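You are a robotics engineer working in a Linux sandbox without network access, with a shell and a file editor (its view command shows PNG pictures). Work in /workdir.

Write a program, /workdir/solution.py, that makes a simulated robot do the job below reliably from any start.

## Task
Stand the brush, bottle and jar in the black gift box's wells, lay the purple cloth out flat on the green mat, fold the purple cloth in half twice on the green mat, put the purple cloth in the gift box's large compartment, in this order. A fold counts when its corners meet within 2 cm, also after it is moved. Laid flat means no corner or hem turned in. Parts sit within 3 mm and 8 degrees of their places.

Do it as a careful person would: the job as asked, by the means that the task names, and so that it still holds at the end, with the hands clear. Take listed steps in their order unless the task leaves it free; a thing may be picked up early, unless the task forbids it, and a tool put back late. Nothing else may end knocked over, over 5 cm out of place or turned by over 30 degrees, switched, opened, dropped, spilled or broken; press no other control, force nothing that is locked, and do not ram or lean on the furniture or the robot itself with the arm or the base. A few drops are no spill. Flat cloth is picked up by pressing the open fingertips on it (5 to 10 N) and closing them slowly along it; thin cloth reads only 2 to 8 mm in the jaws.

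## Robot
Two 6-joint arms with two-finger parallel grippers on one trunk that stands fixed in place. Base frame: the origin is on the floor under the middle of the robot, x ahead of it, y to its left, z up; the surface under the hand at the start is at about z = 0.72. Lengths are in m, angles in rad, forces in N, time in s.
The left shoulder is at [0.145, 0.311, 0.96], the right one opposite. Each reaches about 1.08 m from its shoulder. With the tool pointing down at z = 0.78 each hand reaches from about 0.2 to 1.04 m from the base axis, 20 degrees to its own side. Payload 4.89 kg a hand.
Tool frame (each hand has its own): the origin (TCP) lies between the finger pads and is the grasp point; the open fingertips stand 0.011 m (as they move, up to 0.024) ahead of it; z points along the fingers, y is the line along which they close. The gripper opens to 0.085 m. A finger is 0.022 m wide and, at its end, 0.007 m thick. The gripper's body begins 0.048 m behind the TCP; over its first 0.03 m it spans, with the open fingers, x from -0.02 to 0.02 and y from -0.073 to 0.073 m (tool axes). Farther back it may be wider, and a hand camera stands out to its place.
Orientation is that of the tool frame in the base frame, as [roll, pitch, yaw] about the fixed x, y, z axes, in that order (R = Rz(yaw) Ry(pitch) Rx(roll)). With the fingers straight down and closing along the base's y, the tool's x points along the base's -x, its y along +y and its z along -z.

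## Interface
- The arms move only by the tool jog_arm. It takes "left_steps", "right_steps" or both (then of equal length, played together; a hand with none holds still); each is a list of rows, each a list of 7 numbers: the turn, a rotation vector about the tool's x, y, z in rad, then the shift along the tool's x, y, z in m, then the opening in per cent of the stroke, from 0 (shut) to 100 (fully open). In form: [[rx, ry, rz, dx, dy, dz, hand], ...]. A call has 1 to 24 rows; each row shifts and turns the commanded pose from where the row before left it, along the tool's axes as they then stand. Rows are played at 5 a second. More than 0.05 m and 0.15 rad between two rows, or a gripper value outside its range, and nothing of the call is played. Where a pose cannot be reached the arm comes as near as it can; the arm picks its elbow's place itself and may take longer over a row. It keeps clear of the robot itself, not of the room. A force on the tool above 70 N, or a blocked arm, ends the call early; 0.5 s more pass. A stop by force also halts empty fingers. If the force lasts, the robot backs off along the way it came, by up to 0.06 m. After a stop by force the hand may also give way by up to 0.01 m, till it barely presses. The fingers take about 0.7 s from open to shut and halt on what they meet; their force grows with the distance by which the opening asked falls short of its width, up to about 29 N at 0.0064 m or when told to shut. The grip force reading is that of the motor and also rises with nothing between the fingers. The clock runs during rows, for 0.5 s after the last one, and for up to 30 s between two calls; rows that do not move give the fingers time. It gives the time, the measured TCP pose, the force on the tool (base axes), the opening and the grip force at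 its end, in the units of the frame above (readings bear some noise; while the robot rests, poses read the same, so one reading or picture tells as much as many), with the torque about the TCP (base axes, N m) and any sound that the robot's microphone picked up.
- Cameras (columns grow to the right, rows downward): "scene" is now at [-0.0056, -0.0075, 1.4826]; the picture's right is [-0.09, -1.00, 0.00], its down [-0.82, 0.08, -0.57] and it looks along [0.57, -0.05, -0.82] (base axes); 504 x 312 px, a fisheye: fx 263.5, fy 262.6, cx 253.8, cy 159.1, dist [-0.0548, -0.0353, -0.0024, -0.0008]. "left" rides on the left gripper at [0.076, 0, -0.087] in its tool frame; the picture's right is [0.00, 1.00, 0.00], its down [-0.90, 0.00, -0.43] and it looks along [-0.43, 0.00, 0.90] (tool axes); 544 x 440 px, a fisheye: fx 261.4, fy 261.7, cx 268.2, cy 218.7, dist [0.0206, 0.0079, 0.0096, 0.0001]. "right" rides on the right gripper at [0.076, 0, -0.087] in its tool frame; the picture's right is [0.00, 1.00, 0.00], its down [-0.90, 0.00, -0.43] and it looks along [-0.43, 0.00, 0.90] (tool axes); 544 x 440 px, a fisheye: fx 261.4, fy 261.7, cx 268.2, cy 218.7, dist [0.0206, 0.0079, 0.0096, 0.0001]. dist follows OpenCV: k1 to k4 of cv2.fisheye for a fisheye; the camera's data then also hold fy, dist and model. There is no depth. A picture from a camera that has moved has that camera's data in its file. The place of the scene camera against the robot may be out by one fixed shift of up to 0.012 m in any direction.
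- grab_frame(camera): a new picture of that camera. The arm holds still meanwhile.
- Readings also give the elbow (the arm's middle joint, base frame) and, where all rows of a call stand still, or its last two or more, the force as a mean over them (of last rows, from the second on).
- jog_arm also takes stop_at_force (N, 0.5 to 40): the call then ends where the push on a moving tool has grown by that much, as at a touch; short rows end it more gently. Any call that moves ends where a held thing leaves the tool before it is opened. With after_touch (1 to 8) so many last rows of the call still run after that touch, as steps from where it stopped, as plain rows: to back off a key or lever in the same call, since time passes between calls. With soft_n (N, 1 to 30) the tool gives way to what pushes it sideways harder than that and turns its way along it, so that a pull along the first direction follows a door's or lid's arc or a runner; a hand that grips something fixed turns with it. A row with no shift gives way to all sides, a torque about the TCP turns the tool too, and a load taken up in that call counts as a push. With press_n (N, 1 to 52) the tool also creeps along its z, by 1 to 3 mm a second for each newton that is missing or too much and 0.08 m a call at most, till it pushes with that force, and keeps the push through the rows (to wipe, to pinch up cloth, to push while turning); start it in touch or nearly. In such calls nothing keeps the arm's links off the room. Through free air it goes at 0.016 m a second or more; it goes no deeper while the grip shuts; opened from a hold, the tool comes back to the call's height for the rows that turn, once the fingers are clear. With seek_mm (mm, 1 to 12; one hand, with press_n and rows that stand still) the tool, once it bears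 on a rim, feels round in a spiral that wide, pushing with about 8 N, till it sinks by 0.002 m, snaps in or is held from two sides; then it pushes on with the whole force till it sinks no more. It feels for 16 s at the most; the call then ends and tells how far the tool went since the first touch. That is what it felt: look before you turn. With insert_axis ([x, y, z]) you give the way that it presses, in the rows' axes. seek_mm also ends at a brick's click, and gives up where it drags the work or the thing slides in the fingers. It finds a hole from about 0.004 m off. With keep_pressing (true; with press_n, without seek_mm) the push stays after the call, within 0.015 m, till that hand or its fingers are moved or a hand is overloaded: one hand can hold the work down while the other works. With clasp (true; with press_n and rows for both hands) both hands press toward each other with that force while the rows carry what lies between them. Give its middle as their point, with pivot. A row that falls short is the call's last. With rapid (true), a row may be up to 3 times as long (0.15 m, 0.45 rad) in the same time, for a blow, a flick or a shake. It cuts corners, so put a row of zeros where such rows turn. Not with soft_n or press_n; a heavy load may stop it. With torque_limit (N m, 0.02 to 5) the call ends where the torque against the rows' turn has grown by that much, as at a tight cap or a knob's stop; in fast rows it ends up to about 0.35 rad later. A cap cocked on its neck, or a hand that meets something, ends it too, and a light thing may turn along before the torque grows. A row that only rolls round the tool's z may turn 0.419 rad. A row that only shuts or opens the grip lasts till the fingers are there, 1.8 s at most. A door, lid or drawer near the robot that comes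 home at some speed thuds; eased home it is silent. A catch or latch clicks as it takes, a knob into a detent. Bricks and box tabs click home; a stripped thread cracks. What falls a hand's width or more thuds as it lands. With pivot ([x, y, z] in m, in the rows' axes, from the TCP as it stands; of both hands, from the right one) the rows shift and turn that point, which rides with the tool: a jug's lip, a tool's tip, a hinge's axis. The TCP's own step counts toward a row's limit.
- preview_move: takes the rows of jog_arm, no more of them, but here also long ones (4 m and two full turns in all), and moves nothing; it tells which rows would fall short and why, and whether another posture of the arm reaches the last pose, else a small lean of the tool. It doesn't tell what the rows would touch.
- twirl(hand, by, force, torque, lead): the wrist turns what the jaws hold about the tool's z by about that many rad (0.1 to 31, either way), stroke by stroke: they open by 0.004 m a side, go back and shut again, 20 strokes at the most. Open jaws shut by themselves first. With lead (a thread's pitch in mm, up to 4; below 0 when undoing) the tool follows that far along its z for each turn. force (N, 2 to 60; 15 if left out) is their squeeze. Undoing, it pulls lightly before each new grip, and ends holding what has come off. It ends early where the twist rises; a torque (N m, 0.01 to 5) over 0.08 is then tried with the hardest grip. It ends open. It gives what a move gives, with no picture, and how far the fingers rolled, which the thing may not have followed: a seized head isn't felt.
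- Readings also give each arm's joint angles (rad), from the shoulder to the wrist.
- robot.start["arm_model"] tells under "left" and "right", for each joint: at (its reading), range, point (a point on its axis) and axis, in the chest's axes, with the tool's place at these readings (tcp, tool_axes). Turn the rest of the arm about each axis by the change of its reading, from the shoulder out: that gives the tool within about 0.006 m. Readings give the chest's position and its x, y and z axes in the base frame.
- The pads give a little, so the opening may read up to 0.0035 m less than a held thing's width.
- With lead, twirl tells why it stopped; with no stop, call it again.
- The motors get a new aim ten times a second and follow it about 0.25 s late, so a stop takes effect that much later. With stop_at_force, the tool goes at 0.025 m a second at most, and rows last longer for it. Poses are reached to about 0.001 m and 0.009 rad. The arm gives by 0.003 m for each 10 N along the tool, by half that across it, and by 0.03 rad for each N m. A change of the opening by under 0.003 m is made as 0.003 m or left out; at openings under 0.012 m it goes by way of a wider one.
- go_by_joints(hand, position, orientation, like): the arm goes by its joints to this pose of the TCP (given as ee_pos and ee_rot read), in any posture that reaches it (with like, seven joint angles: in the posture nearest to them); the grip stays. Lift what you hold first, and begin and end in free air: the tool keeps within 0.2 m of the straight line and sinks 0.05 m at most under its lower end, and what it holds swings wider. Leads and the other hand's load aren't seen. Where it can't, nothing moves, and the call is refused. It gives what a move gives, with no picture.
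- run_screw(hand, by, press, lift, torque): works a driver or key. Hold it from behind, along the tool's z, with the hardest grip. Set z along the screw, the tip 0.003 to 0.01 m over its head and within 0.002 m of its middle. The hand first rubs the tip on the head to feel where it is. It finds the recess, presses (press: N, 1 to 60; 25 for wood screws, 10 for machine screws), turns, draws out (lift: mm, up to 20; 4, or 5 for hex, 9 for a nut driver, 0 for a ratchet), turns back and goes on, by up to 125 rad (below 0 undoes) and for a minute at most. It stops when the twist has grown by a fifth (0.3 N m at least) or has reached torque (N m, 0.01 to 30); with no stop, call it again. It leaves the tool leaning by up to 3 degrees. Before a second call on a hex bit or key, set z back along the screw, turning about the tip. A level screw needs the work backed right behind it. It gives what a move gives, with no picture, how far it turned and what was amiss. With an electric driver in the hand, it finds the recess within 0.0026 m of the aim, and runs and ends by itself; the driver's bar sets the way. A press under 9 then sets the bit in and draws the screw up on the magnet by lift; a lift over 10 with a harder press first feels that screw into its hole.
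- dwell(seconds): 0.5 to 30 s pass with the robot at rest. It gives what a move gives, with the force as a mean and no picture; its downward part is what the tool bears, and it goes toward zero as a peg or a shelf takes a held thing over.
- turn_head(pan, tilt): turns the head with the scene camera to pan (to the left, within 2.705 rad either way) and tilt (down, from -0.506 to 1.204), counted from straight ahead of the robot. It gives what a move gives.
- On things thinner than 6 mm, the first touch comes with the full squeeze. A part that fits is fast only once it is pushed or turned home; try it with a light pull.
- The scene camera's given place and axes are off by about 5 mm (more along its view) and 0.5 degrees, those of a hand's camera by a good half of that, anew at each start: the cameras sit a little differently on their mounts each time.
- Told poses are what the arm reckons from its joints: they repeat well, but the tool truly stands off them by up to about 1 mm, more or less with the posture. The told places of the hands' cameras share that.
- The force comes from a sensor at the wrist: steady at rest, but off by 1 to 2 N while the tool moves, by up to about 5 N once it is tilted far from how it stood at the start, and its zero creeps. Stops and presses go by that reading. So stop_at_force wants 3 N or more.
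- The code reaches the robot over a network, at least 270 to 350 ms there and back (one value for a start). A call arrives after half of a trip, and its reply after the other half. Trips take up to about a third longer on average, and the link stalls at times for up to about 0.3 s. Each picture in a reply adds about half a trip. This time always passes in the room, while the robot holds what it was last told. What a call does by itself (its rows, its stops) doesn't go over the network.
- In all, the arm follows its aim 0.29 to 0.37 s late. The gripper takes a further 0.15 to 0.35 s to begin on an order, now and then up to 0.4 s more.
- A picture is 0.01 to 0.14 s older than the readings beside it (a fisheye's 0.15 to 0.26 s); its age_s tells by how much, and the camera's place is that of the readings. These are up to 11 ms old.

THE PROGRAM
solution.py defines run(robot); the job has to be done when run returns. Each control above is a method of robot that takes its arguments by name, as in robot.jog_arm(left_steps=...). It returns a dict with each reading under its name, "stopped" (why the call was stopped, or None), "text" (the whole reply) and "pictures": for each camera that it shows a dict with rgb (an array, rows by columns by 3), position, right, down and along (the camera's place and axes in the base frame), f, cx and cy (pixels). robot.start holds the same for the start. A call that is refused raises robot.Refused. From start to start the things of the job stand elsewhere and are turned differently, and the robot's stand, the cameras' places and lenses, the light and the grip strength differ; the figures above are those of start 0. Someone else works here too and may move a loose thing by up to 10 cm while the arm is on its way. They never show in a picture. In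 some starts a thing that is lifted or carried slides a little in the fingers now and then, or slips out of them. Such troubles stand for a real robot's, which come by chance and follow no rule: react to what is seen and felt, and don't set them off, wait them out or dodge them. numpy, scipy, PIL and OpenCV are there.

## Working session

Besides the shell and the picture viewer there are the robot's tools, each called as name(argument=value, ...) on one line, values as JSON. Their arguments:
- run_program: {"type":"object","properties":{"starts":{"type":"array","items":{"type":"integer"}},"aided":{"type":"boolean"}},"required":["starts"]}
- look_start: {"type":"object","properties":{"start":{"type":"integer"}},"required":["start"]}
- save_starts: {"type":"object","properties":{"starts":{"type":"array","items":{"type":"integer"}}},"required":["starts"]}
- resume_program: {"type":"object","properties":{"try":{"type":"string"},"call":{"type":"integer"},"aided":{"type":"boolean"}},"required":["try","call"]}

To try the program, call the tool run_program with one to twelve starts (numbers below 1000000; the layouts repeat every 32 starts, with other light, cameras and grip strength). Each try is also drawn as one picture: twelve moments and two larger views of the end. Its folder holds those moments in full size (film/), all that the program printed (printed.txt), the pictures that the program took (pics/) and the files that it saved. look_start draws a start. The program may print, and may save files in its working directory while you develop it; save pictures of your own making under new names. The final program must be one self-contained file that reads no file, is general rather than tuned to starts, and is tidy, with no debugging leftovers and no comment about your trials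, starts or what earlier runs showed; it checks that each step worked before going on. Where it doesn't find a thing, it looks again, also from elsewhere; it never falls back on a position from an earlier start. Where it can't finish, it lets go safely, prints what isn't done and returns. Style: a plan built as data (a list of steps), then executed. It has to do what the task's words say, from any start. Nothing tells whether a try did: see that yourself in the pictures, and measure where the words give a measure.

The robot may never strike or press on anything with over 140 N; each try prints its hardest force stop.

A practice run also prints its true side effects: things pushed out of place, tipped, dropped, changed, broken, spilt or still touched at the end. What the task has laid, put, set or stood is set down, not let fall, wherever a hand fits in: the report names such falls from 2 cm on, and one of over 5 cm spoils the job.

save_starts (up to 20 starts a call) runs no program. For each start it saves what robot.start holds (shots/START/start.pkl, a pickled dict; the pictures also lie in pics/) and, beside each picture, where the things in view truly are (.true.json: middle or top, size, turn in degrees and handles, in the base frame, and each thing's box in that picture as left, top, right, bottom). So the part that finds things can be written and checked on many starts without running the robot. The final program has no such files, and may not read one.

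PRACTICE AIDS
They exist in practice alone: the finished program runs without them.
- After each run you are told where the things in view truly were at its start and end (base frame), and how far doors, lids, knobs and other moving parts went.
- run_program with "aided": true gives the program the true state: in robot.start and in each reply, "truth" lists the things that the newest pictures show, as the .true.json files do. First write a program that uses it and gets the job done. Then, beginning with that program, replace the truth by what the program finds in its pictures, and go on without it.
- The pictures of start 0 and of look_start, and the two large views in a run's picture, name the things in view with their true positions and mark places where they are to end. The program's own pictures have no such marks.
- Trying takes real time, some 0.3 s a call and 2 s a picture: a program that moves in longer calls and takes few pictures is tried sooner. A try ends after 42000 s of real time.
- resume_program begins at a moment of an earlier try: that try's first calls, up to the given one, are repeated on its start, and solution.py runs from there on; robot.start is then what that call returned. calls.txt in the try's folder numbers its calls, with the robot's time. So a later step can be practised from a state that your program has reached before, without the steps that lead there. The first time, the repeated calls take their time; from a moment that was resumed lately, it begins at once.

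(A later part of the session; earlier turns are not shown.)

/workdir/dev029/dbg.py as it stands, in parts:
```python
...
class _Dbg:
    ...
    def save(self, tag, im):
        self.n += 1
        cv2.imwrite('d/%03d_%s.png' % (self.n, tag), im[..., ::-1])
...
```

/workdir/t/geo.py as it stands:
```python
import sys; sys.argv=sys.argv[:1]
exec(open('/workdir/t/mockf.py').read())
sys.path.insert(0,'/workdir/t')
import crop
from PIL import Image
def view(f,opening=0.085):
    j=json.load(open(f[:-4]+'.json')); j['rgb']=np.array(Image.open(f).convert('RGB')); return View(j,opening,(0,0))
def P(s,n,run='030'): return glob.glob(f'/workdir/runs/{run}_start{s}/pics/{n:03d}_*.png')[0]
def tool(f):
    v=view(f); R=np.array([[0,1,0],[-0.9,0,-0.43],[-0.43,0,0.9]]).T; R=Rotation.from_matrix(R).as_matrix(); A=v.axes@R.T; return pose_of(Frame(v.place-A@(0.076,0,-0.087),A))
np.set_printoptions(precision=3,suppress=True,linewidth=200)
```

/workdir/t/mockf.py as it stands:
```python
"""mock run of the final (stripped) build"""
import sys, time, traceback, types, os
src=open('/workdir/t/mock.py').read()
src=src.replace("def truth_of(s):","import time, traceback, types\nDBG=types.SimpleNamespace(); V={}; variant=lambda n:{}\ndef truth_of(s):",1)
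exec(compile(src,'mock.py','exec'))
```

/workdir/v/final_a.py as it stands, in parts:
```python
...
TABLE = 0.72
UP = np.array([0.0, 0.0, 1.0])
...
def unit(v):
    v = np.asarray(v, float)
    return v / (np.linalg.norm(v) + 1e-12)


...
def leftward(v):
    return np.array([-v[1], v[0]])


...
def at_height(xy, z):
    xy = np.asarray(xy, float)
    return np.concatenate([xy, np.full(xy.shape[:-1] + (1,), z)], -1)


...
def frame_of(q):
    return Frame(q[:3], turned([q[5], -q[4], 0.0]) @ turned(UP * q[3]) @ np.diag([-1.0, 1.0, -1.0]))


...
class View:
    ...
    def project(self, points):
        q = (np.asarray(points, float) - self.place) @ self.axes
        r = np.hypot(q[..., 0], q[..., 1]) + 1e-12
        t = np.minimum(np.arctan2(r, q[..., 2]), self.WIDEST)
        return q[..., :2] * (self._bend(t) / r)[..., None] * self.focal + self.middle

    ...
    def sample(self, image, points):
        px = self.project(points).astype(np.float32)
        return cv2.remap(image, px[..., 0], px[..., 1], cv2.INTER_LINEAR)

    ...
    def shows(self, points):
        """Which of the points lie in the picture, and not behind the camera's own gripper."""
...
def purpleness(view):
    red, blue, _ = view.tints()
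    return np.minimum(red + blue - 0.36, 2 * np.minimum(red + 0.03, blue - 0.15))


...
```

View /workdir/v/a.png

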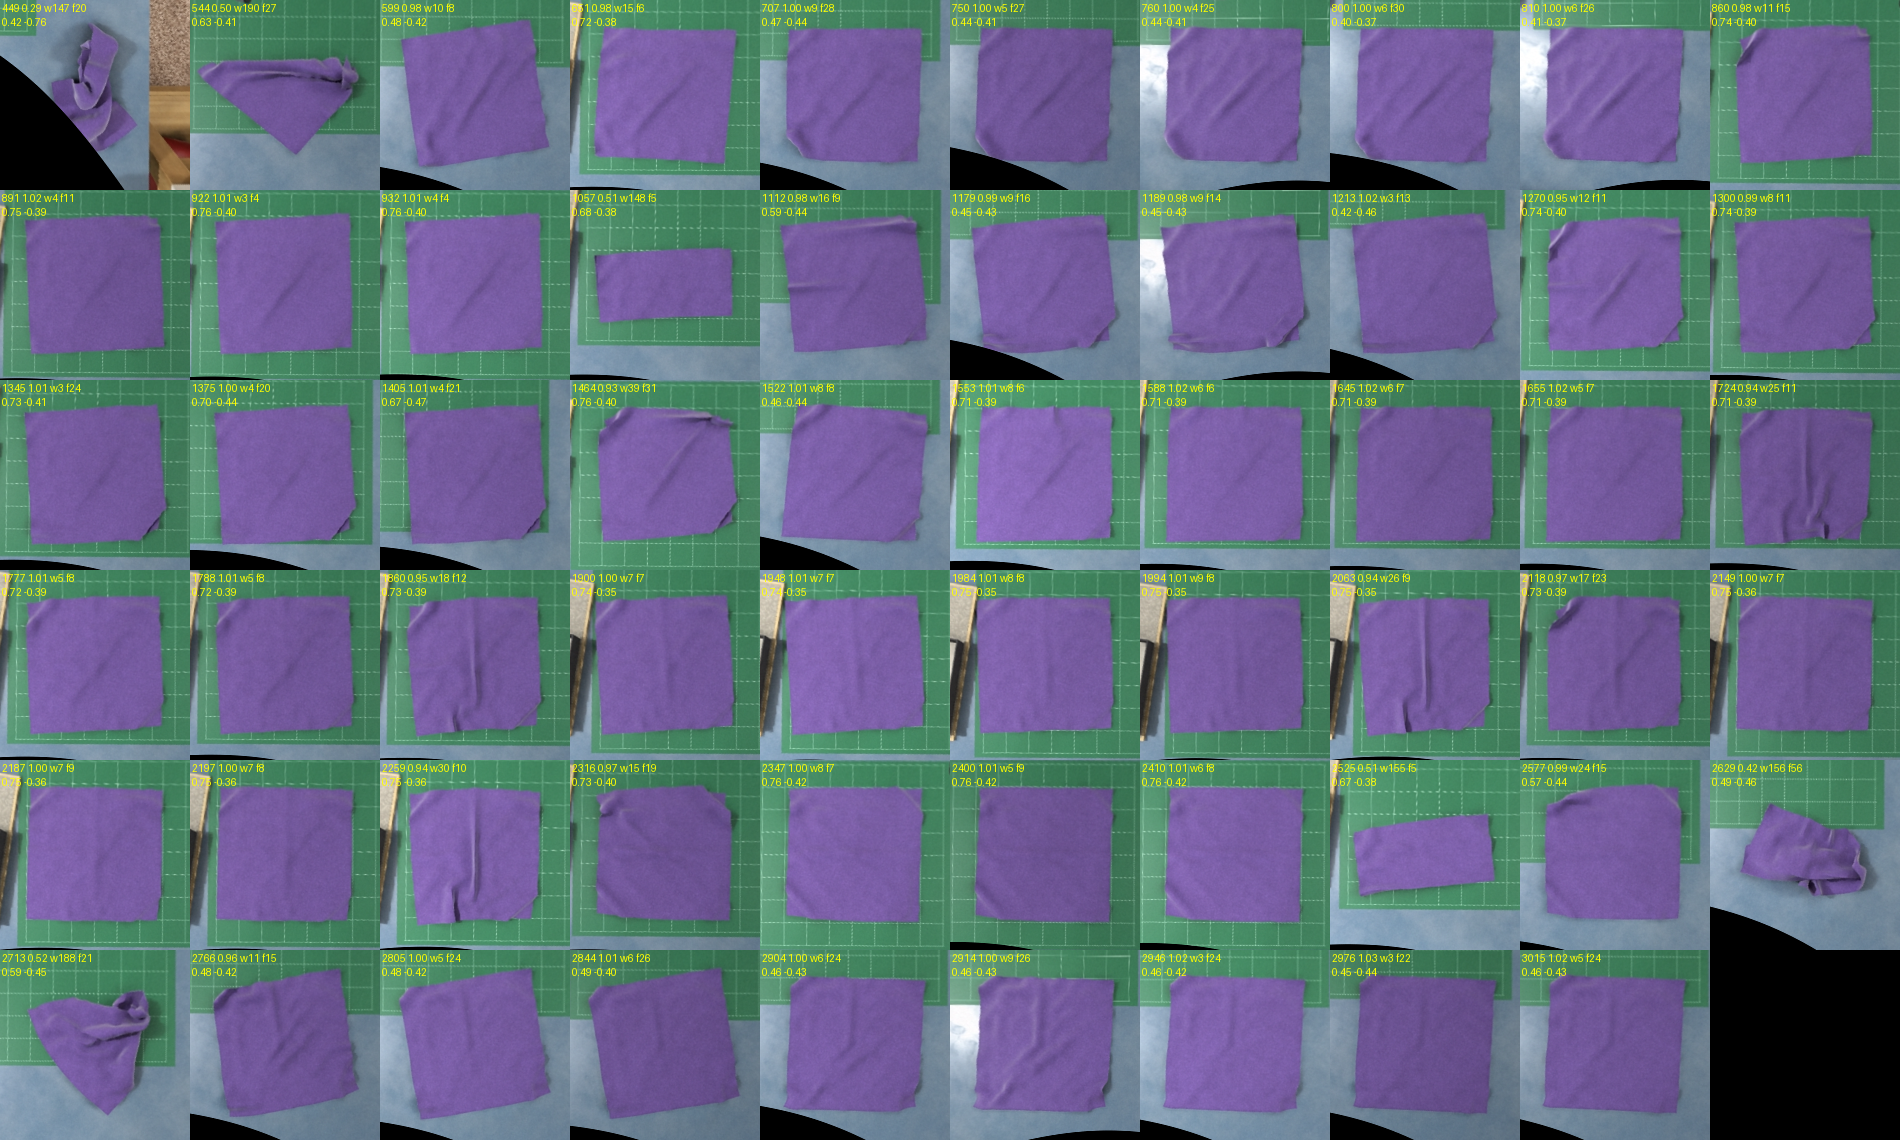

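```bash
cd /workdir; cat > t/g5.py <<'EOF'
exec(open('/workdir/t/geo.py').read())
tiles=[]
for a,b in ((730,731),(782,783)):
  for n,m in ((a,b),(b,a)):
    v=view(P(208,n),0.003); here=frame_of(tool(P(208,n)))(UP*0.024)[:2]; there=frame_of(tool(P(208,m)))(UP*0.024)[:2]
    inward, steps = unit(there - here), np.arange(0.09, 0.175, 0.001)
    lines = here + np.arange(0, 0.045, 0.005)[:, None, None] * inward
    im=v.rgb.copy(); im[purpleness(v)<=0]//=2
    for side in (1,-1):
        points = at_height(lines + side * steps[:, None] * leftward(inward), TABLE + 0.004)
        S=v.shows(points); Q=v.sample(purpleness(v),points)>0
        print(n,side,'shown',S[:,25:60].all(1).astype(int),'count',90+Q.sum(1),'last',[90+(np.flatnonzero(q).max()+1 if q.any() else 0) for q in Q])
        for p in v.project(points[::4,::5]).reshape(-1,2): cv2.circle(im,tuple(int(x) for x in p),1,(255,255,0),-1)
    tiles.append(im)
Image.fromarray(np.vstack([np.hstack(tiles[:2]),np.hstack(tiles[2:])])).save('/workdir/v/a.png')
EOF
python t/g5.py
```

```text
730 1 shown [1 1 1 1 1 1 1 1 1] count [ 94  90  90  90  98 101 103 104 102] last [np.int64(115), 90, 90, 90, np.int64(98), np.int64(101), np.int64(103), np.int64(104), np.int64(102)]
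730 -1 shown [1 1 1 1 1 1 1 1 1] count [112 113 114 104 100  93  92  90  90] last [np.int64(112), np.int64(113), np.int64(116), np.int64(117), np.int64(123), np.int64(127), np.int64(129), 90, 90]
731 1 shown [1 1 1 1 1 1 1 1 1] count [134 136 139 139 139 138 136 135 134] last [np.int64(134), np.int64(136), np.int64(139), np.int64(139), np.int64(139), np.int64(138), np.int64(136), np.int64(135), np.int64(134)]
731 -1 shown [1 1 1 1 1 1 1 1 1] count [124 122 122 120 119 124 128 133 136] last [np.int64(128), np.int64(127), np.int64(126), np.int64(125), np.int64(119), np.int64(124), np.int64(128), np.int64(133), np.int64(136)]
782 1 shown [1 1 1 1 1 1 1 1 1] count [90 90 90 90 90 90 90 90 90] last [90, 90, 90, 90, 90, 90, 90, 90, 90]
782 -1 shown [1 1 1 1 1 1 1 1 1] count [94 90 90 90 90 90 90 90 90] last [np.int64(94), 90, 90, 90, 90, 90, 90, 90, 90]
783 1 shown [1 1 1 1 1 1 1 1 1] count [131 132 135 139 138 136 134 133 134] last [np.int64(131), np.int64(132), np.int64(135), np.int64(139), np.int64(138), np.int64(136), np.int64(134), np.int64(133), np.int64(134)]
783 -1 shown [1 1 1 1 1 1 1 1 1] count [122 121 120 119 117 121 124 129 132] last [np.int64(126), np.int64(125), np.int64(124), np.int64(123), np.int64(117), np.int64(121), np.int64(124), np.int64(129), np.int64(132)]
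```

View /workdir/v/a.png

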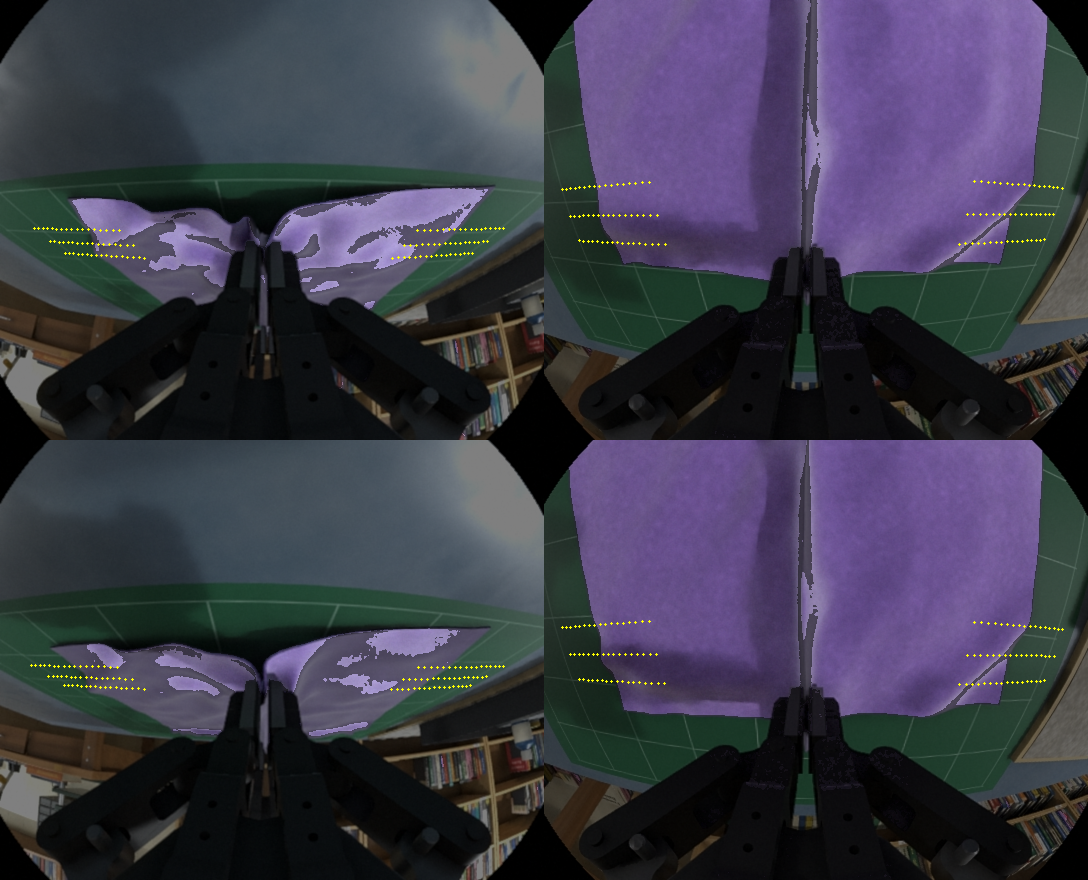

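```bash
cd /workdir; cp -r dev dev030; grep -n "fold_pinches\|def in_place\|in_place\|def untidiness\|def ends_on_mat\|ends_on_mat" dev/*.py | grep -v "old\|/e[0-9]"; sed -n '/def take_fold/,/def lay_doubled/p;/def fold_once/,/def take_spine/p;/def lay_packet/,$p' dev/fold.py; sed -n '/def lay_flat/,$p' dev/cloth.py; cat t/sub.py
```

```text
dev/cloth.py:166:    def in_place(self, outline):
dev/cloth.py:176:            nearly_done, faults = outline.warp() < leeway and self.in_place(outline), outline.faults
dev/cloth.py:282:                    total = cost + 0.3 * (self.hands.best_poses(held, turn)[0] + abs(turn) + (not self.ends_on_mat(lead)))
dev/cloth.py:288:    def ends_on_mat(self, lead):
dev/cloth.py:321:                        if self.in_place(outline):
dev/cloth.py:344:                (self.lay_on_mat if doubt < 1.0 and outline.share > 0.55 and self.ends_on_mat(lead) else self.spread)(lead)
dev/sol_013.py:1551:                    total = cost + 0.3 * (self.hands.best_poses(held, turn)[0] + abs(turn) + (not self.ends_on_mat(lead)))
dev/sol_013.py:1557:    def ends_on_mat(self, lead):
dev/sol_013.py:1606:                (self.lay_on_mat if doubt < 1.0 and outline.share > 0.55 and self.ends_on_mat(lead) else self.spread)(lead)
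    def take_fold(self, outline, pinches, how, thickness, slack):
        """Pinch up a ridge on the line of the fold; see that it is thick enough, and that as much cloth lies to either side of it."""
        hands = self.hands
        DBG.log("     take fold", pinches["left"].opening, tuple(how), round(hands.best_poses(pinches)[0], 2))  # dbg
        hands.pinch(pinches, outline, how=how)
        reaches = np.array([reach for hand in HANDS for reach in self.hem_reaches(hand)] or [self.hang])
        DBG.rel("pinched", self.arms, HANDS, pinches["left"].inward, True); DBG.log("     reaches", (reaches * 1000).round())  # dbg
        thinnest, askew = min(map(self.arms.opening, HANDS)), np.ptp(reaches) > slack or not 0.105 < reaches.mean() < 0.148
        if askew or thinnest < thickness:
            hands.unpinch({hand: pinch.inward for hand, pinch in pinches.items()}, 0.06, 0.0)
            raise Spoilt(f"the ridge is {1000 * thinnest:.1f} mm thick, and the hems lie {np.round(1000 * reaches)} mm from it")
        self.hang = reaches.mean() - 0.002

    def lay_doubled(self, width, run, low, most, sequel):
    def fold_once(self, attempt):
        """Fold the cloth so that its less even corners come to lie underneath, where the next fold hems them in."""
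        room, hands = self.room, self.hands
        self.folds, outline = [], hands.find()
        DBG.state("flat", room, outline, 0.18)  # dbg
        if outline.flaw() > (0.013 if attempt else 0.024) or room.within_mat(outline.points) < 0:
            raise Spoilt("the purple cloth no longer lies flat on the mat")
        uneven = outline.gaps + 0.8 * hands.corner_heights(outline)

        def sequel(middle, lead, tip):
            return self.second_fold_cost(middle, lead) + 60 * (uneven[outline.outward @ lead < 0].max() - uneven.min())
        ways = (room.out, room.left) if attempt < 2 else (room.left, room.out)
        options = [self.fold_pinches(*outline.halving(way), (0.02, 0.02), 0.046) for way in ways]
        self.take_fold(outline, options[hands.best_poses(options[0])[1] is None], Nip(7, 0.026, 0.0045 / (1 + attempt)), 0.0, 0.014)
        self.lay_doubled(SIDE, 0.09, 0.004, 0.68, sequel)
        hands.let_go(HANDS, 0.014, 0.04 * self.folds[0], 0.003)
        self.look_at_half()

    def fold_again(self, attempt):
        hands = self.hands
        if len(self.folds) != 1:
            raise Spoilt("the second fold was broken off")
        if attempt:
            self.look_at_half()
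        (hems, spine), ends = self.outline.halving(self.folds[0]), sorted(self.outline.corners, key=lambda corner: corner @ self.folds[0])[2:]
        along = unit(ends[1] - ends[0])
        pinches = self.fold_pinches(hems + along * ((spine - hems) @ along), spine, (0.026, 0.012), 0.045)
        self.take_fold(self.outline, pinches, Nip(12, 0.022, 0.0084), 0.0022, 0.03)
        self.lay_doubled(SIDE / 2, 0.125, 0.006, 0.6, self.stowing_cost)
        hands.let_go(HANDS, 0.02, 0.004 * self.folds[1])
        self.look_folded()
        self.expect_tidy(0.025)
        DBG.closeup("fold2", hands, self.outline.middle - 0.05 * sum(self.folds), 0.07)  # dbg

    def take_spine(self, hand, attempt):
    def lay_packet(self, hold, laying, path):
        """Let the packet hang, and lay it down along a path of (way still to go, height, share of the tip)."""
        arms, hands, hand, hang, lead = self.arms, self.hands, hold.hand, hold.hang, laying.lead
        DBG.log("     stowing", hand, np.round([laying.cost, laying.tip, hang], 3), lead)  # dbg
        lifted = hands.legs({hand: hands.fingertips(hand)[:2]}, {hand: hold.turn}, self.folds[1],
                            [(0.3 * hang, 0.7 * hang, 0.3 * hold.tip), (0.5 * hang, hang + 0.02), (0.5 * hang, path[0][1])])
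        low = 0.007 * (1 - np.sin(laying.tip))
        path = [(back, laying.floor + height, share * laying.tip) for back, height, share in path + [(0.018, low + 0.005, 1.0), (0.0, low, 1.0)]]
        legs = hands.legs({hand: laying.finish}, {hand: laying.turn}, lead, path, line=lead)
        self.folds = [turned(UP * (bearing(lead) - bearing(self.folds[1])))[:2, :2] @ fold for fold in self.folds]
        try:
            hands.carry(lifted + legs[:1], step=0.025, rest=2)
            DBG.rel("hanging3", arms, [hand], lead, True)  # dbg
            hands.draw_out(legs[1:])
        except Trouble as trouble:
            raise Spoilt(trouble) from None
        DBG.rel("carried3", arms, [hand], lead, True)  # dbg
        hands.seen_at, self.tip = laying.finish - 0.06 * lead, laying.tip
        hands.let_go([hand], max(arms.opening(hand) + 0.011, 0.014), 0.002 * lead, 0.002)
        self.look_folded(TABLE + laying.floor)

    def even_up(self, attempt):
        """Let the packet hang by its spine, which draws its layers level, and lay it on the mat again."""
        for _ in range(2):
            hold = self.take_spine(self.room.handiest(self.outline.middle), attempt)
            laying, hang = self.laying(hold, self.outline.middle, 0.0, self.folds[1], SIDE / 4, 0.6), hold.hang
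            self.lay_packet(hold, laying, [(hang + 0.145, hang + 0.04, 0.0), (hang + 0.145, hang + 0.025, 0.0), (hang + 0.125, hang, 0.0),
                                           (hang + 0.07, hang - 0.009, 0.2), (hang + 0.006, hang - 0.02, 0.5), (0.65 * hang, 0.55 * hang, 0.9),
                                           (0.043, 0.03, 1.0)])
            DBG.closeup("settled", self.hands, self.outline.middle - 0.05 * sum(self.folds), 0.07)  # dbg
            self.expect_tidy(0.025)
            if self.untidiness() < 0.009:
                break
        self.expect_tidy(0.0135)
        if not self.room.within_mat(self.outline.points) > 0:
            raise Spoilt("the folded cloth does not lie on the mat")

    def stow(self, attempt):
        room = self.room
        hand = min(HANDS, key=lambda hand: max(self.arms.stretch(hand, pose(xy, TABLE + 0.05)) for xy in (room.box.place, self.outline.middle)))
        room.find_box(hand)
        hold, home = self.take_spine(hand, attempt), room.box(COMPARTMENT)
        leads = [heading(bearing(room.box.axes[:, 0]) + quarter * np.pi / 2) for quarter in (-1, 0, 1)]
        laying = min((self.laying(hold, home[:2], home[2] - TABLE, lead, margin, 0.45) for lead in leads for margin in (0.069, 0.078)),
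                     key=lambda laying: laying.cost)
        hang = hold.hang
        self.lay_packet(hold, laying, [(hang + 0.056, hang + 0.11, 0.0), (hang + 0.056, hang + 0.025, 0.0), (hang + 0.011, hang, 0.3),
                                       (hang - 0.024, 0.75 * hang, 0.7), (0.048, 0.032, 1.0)])
        DBG.log("off lead/left", ((self.outline.middle - home[:2]) @ np.c_[laying.lead, leftward(laying.lead)] * 1000).round()); DBG.closeup("stowed", self.hands, self.outline.middle - 0.04 * sum(self.folds), 0.125)  # dbg
        self.expect_tidy(0.0135)
        if np.abs((room.box.inverse()(at_height(self.outline.points, home[2])) - COMPARTMENT)[:, :2]).max() > 0.1:
            raise Spoilt("the purple cloth does not lie wholly in the compartment")
    def lay_flat(self, attempt):
        """Look at the cloth and do what its outline calls for, till it lies flat on the mat."""
        arms, hands = self.arms, self.hands
        self.drawn, self.treated = None, []
        widest, idle, takes, relays, tucks, leeway = 0.0, 0, 0, 0, 0, 0.01 + 0.008 * attempt
        for _ in range(26):
            if not self.room.has_time():
                break
            try:
                if len(hands.holding()) == 1 and arms.place(hands.holding()[0])[2] > TABLE + 0.12:
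                    arms.set_grips({OTHER[hands.holding()[0]]: STROKE})
                    self.open_out(hands.holding()[0])
                self.put_down()
                outline, tucked, standing = self.touch_up(hands.find(), leeway)
                if outline.squarish():
                    if (attempt or not (tucked or standing)) and outline.warp() < leeway and outline.faults.max() < 0.022:
                        if self.in_place(outline):
                            return
                        self.treated.append(self.slide)
                        if self.treated.count(self.slide) < 3 and self.slide(outline):
                            continue
                    relays, tucks, leeway = relays + 1, tucks + 1 if tucked else 0, min(leeway + 0.002, 0.022)
                    if tucks == 2:
                        widest, tucks = 0.0, 0
                        self.turn_over(outline)
                        continue
                idle = 0 if outline.share > min(widest + 0.04, 0.9) else idle + 1
                widest = max(widest, outline.share)
                promising = outline.share > 0.3 and idle < 1 + (outline.share > 0.56) + 3 * (outline.share > 0.7)
                hem = self.best_hem(outline, idle + relays // 3) if promising else None
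                if hem is None:
                    self.take_up(outline, by_edge=takes % 2 == 1)
                    widest, takes = 0.0, takes + 1
                    self.open_out(hands.holding()[0])
                    continue
                pinches, turn, lead, doubt = hem
                DBG.state("hem", self.room, outline, marks=[each.place for each in pinches.values()])  # dbg
                hands.pinch(pinches, turn=turn)
                self.drawn = None
                (self.lay_on_mat if doubt < 1.0 and outline.share > 0.55 and self.ends_on_mat(lead) else self.spread)(lead)
            except Trouble as trouble:
                DBG.log("TROUBLE", trouble)  # dbg
                self.room.report(trouble)
                if isinstance(trouble, Stuck):
                    self.put_down()
                    self.room.park()
        raise Trouble("the purple cloth does not come flat")
def sub(path, old, new, count=1):
    s = open(path).read()
    assert s.count(old) >= 1, (path, old)
    open(path, 'w').write(s.replace(old, new, count))
def between(path, first, last, new):
    """replace from the start of `first` up to (not including) `last`"""
    s = open(path).read(); i = s.index(first); j = len(s) if last is None else s.index(last, i + 1)
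    open(path, 'w').write(s[:i] + new + s[j:])
```

```bash
cd /workdir; ls; ls dev t; wc -l dev/*.py solution.py; nproc; free -g
```

```text
__pycache__
dev
dev021
dev026
dev029
dev030
pics
runs
shots
solution.py
start0
t
v
dev:
aid.py
arms.py
base.py
build.py
cloth.py
core.py
dbg.py
e1.py
e10.py
e11.py
e12.py
e13.py
e14.py
e15.py
e16.py
e2.py
e21.py
e22.py
e23.py
e3.py
e4.py
e5.py
e6.py
e7.py
e8.py
e9.py
fold.py
grid.py
mk.sh
mont.py
off.py
old13_cloth.py
old13_fold.py
old13_pinch.py
old16
old_cloth.py
old_core.py
old_pinch.py
old_sheet.py
parts.py
pinch.py
plan.py
room.py
sheet.py
sol_013.py
things.py

t:
a1.py
apex.py
bd.py
bl.py
blunt.py
box3.py
bx.py
c1.py
c2.py
c3.py
c4.py
c5.py
col.py
corn.py
creep.py
crop.py
cu.py
cz.py
dc.py
ed27.py
ed30.py
err.pkl
flat.py
g1.py
g2.py
g3.py
g4.py
g5.py
geo.py
guard.py
guard2.py
hem.py
hm.py
inl.py
j.py
l19.py
lay.py
lay2.py
lint.py
m2.py
mock.py
mockf.py
mockrun.py
outl.pkl
p1.py
pl.py
plans.py
prof.py
pv.py
reach.py
s179.py
score.py
seat.py
seat2.py
shear.py
short.py
sides.py
sub.py
top.py
tr.py
trans.py
v1.py
v2.py
v3.py
v4.py
v5.py
w1.py
w2.py
w3.py
wb.py
wells.py
z.py
zoom.py
    12 dev/aid.py
   240 dev/arms.py
   141 dev/base.py
    19 dev/build.py
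   351 dev/cloth.py
   201 dev/core.py
   106 dev/dbg.py
    30 dev/e1.py
    34 dev/e10.py
    43 dev/e11.py
    47 dev/e12.py
    16 dev/e13.py
    47 dev/e14.py
    61 dev/e15.py
    24 dev/e16.py
    23 dev/e2.py
    61 dev/e21.py
    33 dev/e22.py
    38 dev/e23.py
    51 dev/e3.py
   123 dev/e4.py
   118 dev/e5.py
   275 dev/e6.py
    37 dev/e7.py
    16 dev/e8.py
    23 dev/e9.py
   266 dev/fold.py
    19 dev/grid.py
    16 dev/mont.py
    33 dev/off.py
   207 dev/old13_cloth.py
    99 dev/old13_fold.py
   180 dev/old13_pinch.py
   308 dev/old_cloth.py
   257 dev/old_core.py
   154 dev/old_pinch.py
    78 dev/old_sheet.py
   270 dev/parts.py
   284 dev/pinch.py
    63 dev/plan.py
   239 dev/room.py
   137 dev/sheet.py
  1743 dev/sol_013.py
   285 dev/things.py
  2286 solution.py
  9094 total
2
               total        used        free      shared  buff/cache   available
Mem:               3           0           3           0           0           3
Swap:              0           0           0
```

```bash
cd /workdir; cat dev/build.py dev/mk.sh; cat dev/base.py dev/arms.py
```

```text
"""build the final program: python dev/build.py [out]"""
import ast, re, sys
parts = "core things sheet arms room parts pinch cloth fold plan".split()
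DOC = '''"""Packs a gift box: stands a brush, a bottle and a jar in its wells, then lays a cloth out flat on a mat,
folds it in half twice and lays it in the large compartment.

The job is a list of steps (make_plan), which carry_out works through. Each step looks before it acts,
checks what it has done, and raises Trouble where it has to be taken up again.
"""
'''
texts = []
for p in parts:
    lines = [l for l in open(f'/workdir/dev/{p}.py').read().split('\n') if not l.rstrip().endswith('# dbg')]
    texts.append('\n'.join(lines).strip('\n'))
src = DOC + '\n\n\n'.join(texts) + '\n'
src = re.sub(r'\n{4,}', '\n\n\n', src)
ast.parse(src)
open(sys.argv[1] if len(sys.argv) > 1 else '/workdir/solution.py', 'w').write(src)
print(len(src.split('\n')), 'lines')
#!/bin/sh
cd /workdir && cat dev/core.py dev/dbg.py dev/things.py dev/sheet.py dev/arms.py dev/room.py dev/parts.py dev/pinch.py dev/cloth.py dev/fold.py dev/plan.py dev/$1.py > solution.py && python -m pyflakes solution.py 2>/dev/null | head; python -c "import ast;ast.parse(open('/workdir/solution.py').read())"
import time
import numpy as np
import cv2
from scipy.spatial.transform import Rotation as Rot

HANDS = ("left", "right")
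UP = np.array([0.0, 0.0, 1.0])


def unit(v):
    v = np.asarray(v, float)
    return v / (np.linalg.norm(v) + 1e-12)


def wrap(a, period=2 * np.pi):
    return (a + period / 2) % period - period / 2


def down(yaw=0.0, lean=0.0):
    """Tool axes, fingers down; the camera looks toward `yaw`, `lean` tips the fingers that way."""
    return (Rot.from_euler("z", yaw) * Rot.from_euler("y", np.pi - lean)).as_matrix()


class View:
    def __init__(self, pic):
        self.rgb = np.ascontiguousarray(pic["rgb"])
        self.pos = np.array(pic["position"], float)
        self.R = np.array([pic["right"], pic["down"], pic["along"]], float).T
        self.f = np.array([pic["f"], pic.get("fy", pic["f"])], float)
        self.c = np.array([pic["cx"], pic["cy"]], float)
        self.k = np.array(pic.get("dist", [0, 0, 0, 0]), float)

    def _bend(self, t):
        t2 = t * t
        k = self.k
        return t * (1 + t2 * (k[0] + t2 * (k[1] + t2 * (k[2] + t2 * k[3]))))

    def project(self, pts):
        q = (np.asarray(pts, float) - self.pos) @ self.R
        r = np.hypot(q[..., 0], q[..., 1]) + 1e-12
        t = np.minimum(np.arctan2(r, q[..., 2]), 1.35)
        return q[..., :2] * (self._bend(t) / r)[..., None] * self.f + self.c

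    def rays(self, px):
        d = (np.asarray(px, float) - self.c) / self.f
        r = np.hypot(d[..., 0], d[..., 1]) + 1e-12
        grid = np.linspace(0, 1.35, 1400)
        t = np.interp(r, self._bend(grid), grid)
        q = np.concatenate([d * (np.sin(t) / r)[..., None], np.cos(t)[..., None]], -1)
        return q @ self.R.T

    def on_plane(self, px, z):
        d = self.rays(px)
        return self.pos + d * ((z - self.pos[2]) / np.minimum(d[..., 2], -1e-3))[..., None]

    def ortho(self, centre, half, z, res=0.001, yaw=0.0):
        n = int(round(2 * half / res))
        a = (np.arange(n) - (n - 1) / 2) * res
        u, v = np.meshgrid(a, -a)
        c, s = np.cos(yaw), np.sin(yaw)
        P = np.stack([centre[0] + c * u - s * v, centre[1] + s * u + c * v, np.full_like(u, z)], -1)
        px = self.project(P).astype(np.float32)
        return cv2.remap(self.rgb, px[..., 0], px[..., 1], cv2.INTER_CUBIC)


class Bot:
    def __init__(self, robot):
        self.robot = robot
        self.r = robot.start
        self.grip = {h: 100.0 for h in HANDS}
        self.truth = robot.start.get("truth")

    def take(self, r):
        self.r = {**self.r, **r}
        if r.get("truth"):
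            self.truth = r["truth"]
        return r

    def pos(self, h):
        return np.array(self.r[h + "_ee_pos"], float)

    def rot(self, h):
        return Rot.from_euler("xyz", self.r[h + "_ee_rot"]).as_matrix()

    def force(self, h):
        return np.array(self.r[h + "_force"], float)

    def opening(self, h):
        return self.r[h + "_opening"]

    def look(self, cam):
        r = self.robot.grab_frame(camera=cam)
        if r.get("truth"):
            self.truth = r["truth"]
        self.last_pic = r["pictures"][cam]
        return View(r["pictures"][cam])

    def play(self, paths, **kw):
        """paths: hand -> list of (position, axes, grip), one per row."""
        n = max(len(p) for p in paths.values())
        rows = {}
        for h, path in paths.items():
            p, R = self.pos(h), self.rot(h)
            out = []
            for q, S, g in list(path) + [path[-1]] * (n - len(path)):
                out.append([*Rot.from_matrix(R.T @ S).as_rotvec(), *(R.T @ (q - p)), g])
                p, R = q, S
            rows[h] = np.array(out)
        for i in range(0, n, 24):
            r = self.take(self.robot.jog_arm(**{h + "_steps": rows[h][i:i + 24].tolist() for h in rows}, **kw))
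            for h in rows:
                self.grip[h] = float(rows[h][min(i + 24, n) - 1][6])
            if r.get("stopped"):
                break
        return r

    def move(self, goals, step=0.045, turn=0.14, hold=0, **kw):
        """goals: hand -> list of waypoints (position, axes or None, grip or None)."""
        paths = {h: [] for h in goals}
        cur = {h: (self.pos(h), self.rot(h), self.grip[h]) for h in goals}
        for k in range(max(len(w) for w in goals.values())):
            legs, n = {}, 1
            for h, w in goals.items():
                p, R, g = cur[h]
                q, S, e = (tuple(w[min(k, len(w) - 1)]) + (None, None))[:3]
                q = p if q is None else np.array(q, float)
                S = R if S is None else S
                e = g if e is None else e
                rv = Rot.from_matrix(R.T @ S).as_rotvec()
                n = max(n, int(np.ceil(np.linalg.norm(q - p) / step)), int(np.ceil(np.linalg.norm(rv) / turn)))
                legs[h] = (p, R, q, rv, e)
                cur[h] = (q, S, e)
            for h, (p, R, q, rv, e) in legs.items():
                for i in range(1, n + 1):
                    paths[h].append((p + (q - p) * i / n, R @ Rot.from_rotvec(rv * i / n).as_matrix(), e))
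        for h in paths:
            paths[h] += [paths[h][-1]] * hold
        return self.play(paths, **kw)

    def go(self, h, p=None, R=None, g=None, **kw):
        return self.move({h: [(p, R, g)]}, **kw)

# ---------------------------------------------------------------- the arms

STROKE = 0.085


def fingertip(opening):
    """How far the fingertips stand ahead of the TCP."""
    return 0.024 - 0.013 * (max(opening - 0.01, 0) / 0.075) ** 2


def gripper_blocks(opening):
    """The gripper with its camera as blocks (low and high corner) in the tool's frame, for y >= 0."""
    tip, gap = fingertip(opening), opening / 2
    return np.array([[(-0.011, gap, tip - 0.038), (0.011, gap + 0.0075, tip)],
                     [(-0.014, gap, tip - 0.045), (0.014, gap + 0.016, tip - 0.026)],
                     [(-0.02, gap, -0.048), (0.02, gap + 0.031, tip - 0.045)],
                     [(-0.02, 0, -0.078), (0.02, max(gap + 0.031, 0.06), -0.048)],
                     [(-0.042, 0, -0.3), (0.042, 0.046, -0.078)],
                     [(0.04, 0, -0.13), (0.1, 0.025, -0.078)]])


def clearance(q, opening, points):
    """How far a gripper at q keeps from the points, and (but for its fingertips) from the table."""
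    blocks, tool = gripper_blocks(opening), frame_of(q)
    middles, halves = blocks.mean(1), (blocks[:, 1] - blocks[:, 0]) / 2
    upward = tool.axes[2] * (1, np.sign(-tool.axes[2, 1]), 1)
    above = (q[2] + middles @ upward - halves @ np.abs(upward))[1:].min() - TABLE
    local = tool.inverse()(points)
    local[:, 1] = np.abs(local[:, 1])
    outside = np.abs(local[:, None] - middles) - halves
    apart = np.linalg.norm(np.maximum(outside, 0), axis=2) + np.minimum(outside.max(2), 0)
    return min(above - 0.01, apart.min(initial=1.0))


class Slip(Trouble):
    """What a hand held has left it."""


class Stuck(Trouble):
    """An arm cannot go where it was to."""


class Arms:
    """Both arms, moved through poses in the base frame."""

    UPPER_ARM, FOREARM = 0.425, 0.3922
    REACH = 0.800            # shoulder to first wrist joint, a little short of a straight elbow
    FOLDED = 0.195           # the same with the elbow bent as far as it goes
    WRIST_SIDE, WRIST_OUT, WRIST_BACK = 0.1333, 0.0997, 0.242
    ROLL = 2.9

    def __init__(self, robot):
        self.robot = robot
        self.readings = dict(robot.start)
        self.grip = {hand: STROKE for hand in HANDS}
        self.mount = {camera: np.zeros(6) for camera in HANDS + ("scene",)}
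        self.tinge = dict.fromkeys(self.mount, (0.0, 0.0))
        chest = np.array(robot.start["chest position"])
        self.shoulder = {hand: chest + robot.start["arm_model"][hand]["point"][0] for hand in HANDS}

    def call(self, control, **arguments):
        try:
            reply = getattr(self.robot, control)(**arguments)
        except self.robot.Refused as refusal:
            raise Trouble(f"{control} was refused: {refusal}") from None
        self.readings.update(reply)
        DBG.note(reply)  # dbg
        return reply

    def look(self, camera):
        picture = self.call("grab_frame", camera=camera)["pictures"][camera]
        view = View(picture, self.opening(camera) if camera in HANDS else None, self.tinge[camera]).remounted(self.mount[camera])
        DBG.saw(self, camera, view)  # dbg
        return view

    def place(self, hand):
        return np.array(self.readings[hand + "_ee_pos"], float)

    def frame(self, hand):
        return Frame(self.place(hand), Rotation.from_euler("xyz", self.readings[hand + "_ee_rot"]).as_matrix())

    def opening(self, hand):
        return self.readings[hand + "_opening"]

    def squeeze(self, hand):
        return self.readings[hand + "_grasp_force"]

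    def pose(self, hand):
        q = pose_of(self.frame(hand))
        roll = self.readings[hand + "_joint angles"][6] * (1 if hand == "left" else -1)
        about = self.posture(hand, q)[0] + roll
        q[3] = about + wrap(q[3] - about)
        return q

    def posture(self, hand, q):
        """The way the arm points with the hand at q, and how far out and up its forearm ends."""
        along = frame_of(q).axes[:, 2]
        wrist = q[:3] - self.WRIST_BACK * along - self.shoulder[hand]
        side = self.WRIST_SIDE * (1 if hand == "left" else -1)
        azimuth = bearing(wrist) + np.arcsin(np.clip(side / length(wrist[:2]), -1, 1))
        joint = wrist - self.WRIST_OUT * unit(np.cross(along, at_height(leftward(heading(azimuth)), 0)))
        return azimuth, np.array([joint[:2] @ heading(azimuth), joint[2]])

    def stretch(self, hand, q):
        """By how much q is too far for the arm."""
        return length(self.posture(hand, q)[1]) - self.REACH

    def cramp(self, hand, q):
        """By how much q is too near for the arm."""
        return self.FOLDED - length(self.posture(hand, q)[1])

    def links(self, hand, q):
        """Points along the arm, from the shoulder to the wrist, with the hand at q."""
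        azimuth, end = self.posture(hand, q)
        span = length(end)
        rise = np.arccos(np.clip((self.UPPER_ARM ** 2 + span ** 2 - self.FOREARM ** 2) / (2 * self.UPPER_ARM * span), -1, 1))
        in_plane = np.linspace(self.UPPER_ARM * heading(bearing(end) + rise), end, 6)
        points = self.shoulder[hand] + in_plane @ np.array([at_height(heading(azimuth), 0), UP])
        aside = at_height(leftward(heading(azimuth)), 0) * self.WRIST_SIDE * (-1 if hand == "left" else 1)
        upper_arm = np.linspace(self.shoulder[hand], points[0], 4) + aside
        return np.vstack([upper_arm, points, points[-1] + aside / 2, points[-1] + aside, frame_of(q)(-UP * self.WRIST_BACK)])

    def clear_of(self, hand, q, opening, points):
        """How far the gripper and the arm keep from the points, with the hand at q."""
        free = clearance(q, opening, points)
        if length(q[4:]) > 0.4:
            free = min(free, np.linalg.norm(self.links(hand, q)[7:, None] - points, axis=2).min() - 0.075)
        return free

    def apart(self, poses):
        """How much room is left between the two arms with the hands at these poses."""
        gripper = np.array([(0, 0, 0), (0, 0.04, -0.06), (0, -0.04, -0.06), (0.08, 0, -0.1), (0, 0, -0.16)])
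        radii = np.array([0.065] * 3 + [0.095] + [0.065] * 9 + [0.03, 0.04, 0.04, 0.04, 0.055])
        first, second = (np.vstack([self.links(hand, q), frame_of(q)(gripper)]) for hand, q in poses.items())
        return (np.linalg.norm(first[:, None] - second, axis=2) - radii[:, None] - radii).min()

    def azimuth(self, hand, xy):
        return self.posture(hand, pose(xy, TABLE))[0]

    def unwound(self, hand, q, period=2 * np.pi):
        """Of the poses that do the same as q, the one that turns the wrist least."""
        ahead = self.posture(hand, q)[0]
        return shifted(q, yaw=ahead + wrap(q[3] - ahead, period) - q[3])

    def twist(self, hand, q):
        return abs(q[3] - self.posture(hand, q)[0])

    def leaned(self, hand, q, way=None, most=1.2):
        """q, leaning further (outward, or along `way`) just enough to be reached; None if that fails."""
        way = unit(q[:2] - self.shoulder[hand][:2]) if way is None else way

        def excess(lean):
            return self.stretch(hand, q + pose((0, 0), 0, 0, way * lean))
        if excess(0.0) <= 0:
            return q
        if excess(most) > 0:
            return None
        return q + pose((0, 0), 0, 0, way * optimize.brentq(excess, 0.0, most, xtol=1e-3))

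    def drawn_in(self, hand, q):
        """q, drawn toward the shoulder as far as the arm needs to reach it."""
        inward = unit(self.shoulder[hand][:2] - q[:2])
        return next((near for near in (shifted(q, inward * by) for by in np.arange(0, 0.3, 0.01)) if self.stretch(hand, near) <= 0), q)

    def within_reach(self, hand, q):
        """The nearest pose to q that the arm reaches: leaning outward, and drawn in if that is too little."""
        inward = unit(self.shoulder[hand][:2] - q[:2])
        q = q + pose((0, 0), 0, 0, inward * np.clip(self.cramp(hand, q) / self.WRIST_BACK, 0, 0.5))
        most = max(np.interp(q[2] - TABLE, (0.1, 0.18), (0.9, 1.2)) - length(q[4:]), 0.01)
        for step in range(150):
            reached = self.leaned(hand, shifted(q, inward * 0.004 * step), most=most)
            if reached is not None:
                ahead = self.posture(hand, reached)[0]
                return shifted(reached, yaw=np.clip(q[3], ahead - self.ROLL, ahead + self.ROLL) - q[3])
        return q

    def play(self, paths, **options):
        """Play one (pose, opening) a row for each hand named; returns why it stopped, or None."""
        rows = {hand: [] for hand in paths}
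        for hand, path in paths.items():
            before = self.frame(hand)
            for q, opening in path:
                step = before.inverse() * frame_of(q)
                rows[hand].append([*Rotation.from_matrix(step.axes).as_rotvec(), *step.place, 100 * opening / STROKE])
                before = frame_of(q)
        for first in range(0, len(next(iter(rows.values()))), 24):
            if first and any(length(self.place(hand) - path[first - 1][0][:3]) > 0.02 for hand, path in paths.items()):
                raise Stuck("an arm was held up on its way")
            reply = self.call("jog_arm", **{hand + "_steps": rows[hand][first:first + 24] for hand in rows}, **options)
            for hand, path in paths.items():
                self.grip[hand] = path[:first + 24][-1][1]
            if reply.get("stopped"):
                "as much as was asked" in reply["stopped"] or DBG.log("stopped", reply["stopped"][:130])  # dbg
                return reply["stopped"]
        return None

    def paths(self, routes, step=0.045):
        """Each hand's poses, row by row and in step with the other, from where it is through its route."""
        def steps(first, last):
            jumps = last - first
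            count = max(np.linalg.norm(jumps[:, :3], axis=1).max() / step, np.linalg.norm(jumps[:, 3:], axis=1).max() / 0.13)
            return np.linspace(first, last, max(int(np.ceil(count - 0.01)), 1) + 1)[1:]

        rows = [np.array([self.pose(hand) for hand in routes])]
        for leg in range(max(len(route) for route in routes.values())):
            for row in steps(rows[-1], np.array([route[min(leg, len(route) - 1)] for route in routes.values()])):
                rows += list(steps(rows[-1], np.array([self.within_reach(hand, q) for hand, q in zip(routes, row)])))
        return dict(zip(routes, map(list, np.swapaxes(rows, 0, 1))))

    def least_gap(self, routes):
        """How near these routes bring the arms to each other, where that is nearer than they are."""
        still, paths = {hand: self.pose(hand) for hand in HANDS}, self.paths(routes)
        gaps = np.array([self.apart({**still, **dict(zip(paths, row))}) for row in zip(*paths.values())])
        return gaps[gaps < gaps[0] - 0.01].min(initial=np.inf)

    def move(self, routes, grips=None, step=0.045, rest=0, **options):
        """Take each hand named through its list of poses; returns why it stopped, or None."""
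        grips, paths = {**self.grip, **(grips or {})}, self.paths(routes, step)
        if self.least_gap(routes) < -0.025:
            raise Stuck("the arms would get in each other's way")
        paths = {hand: path[1:] + [path[-1]] * rest for hand, path in paths.items()}
        stopped = self.play({hand: [(q, grips[hand]) for q in path] for hand, path in paths.items()}, **options)
        if stopped and "left the tool" in stopped:
            raise Slip("it slipped from the fingers")
        shortfall = max(length(self.place(hand) - paths[hand][-1][:3]) for hand in paths)
        if shortfall > 0.006 and not stopped: DBG.log("SHORT", {h: (np.round(self.pose(h), 3), np.round(paths[h][-1], 3)) for h in paths}, round(self.apart({h: self.pose(h) for h in HANDS}), 3), [l for l in self.readings["text"].split("\n") if "short" in l or "reach" in l or "block" in l])  # dbg
        if shortfall > 0.02 and "stop_at_force" not in options:
            raise Stuck("an arm was held up on its way")
        return stopped

    def go(self, hand, *route, grip=None, **options):
        return self.move({hand: route}, None if grip is None else {hand: grip}, **options)

    def set_grips(self, grips, rows=2):
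        return self.play({hand: [(self.pose(hand), grip)] * rows for hand, grip in grips.items()})

    def raised(self, hand, z):
        """The hand's pose, lifted to z if it is lower."""
        return shifted(self.pose(hand), z=max(0.0, z - self.place(hand)[2]))
```

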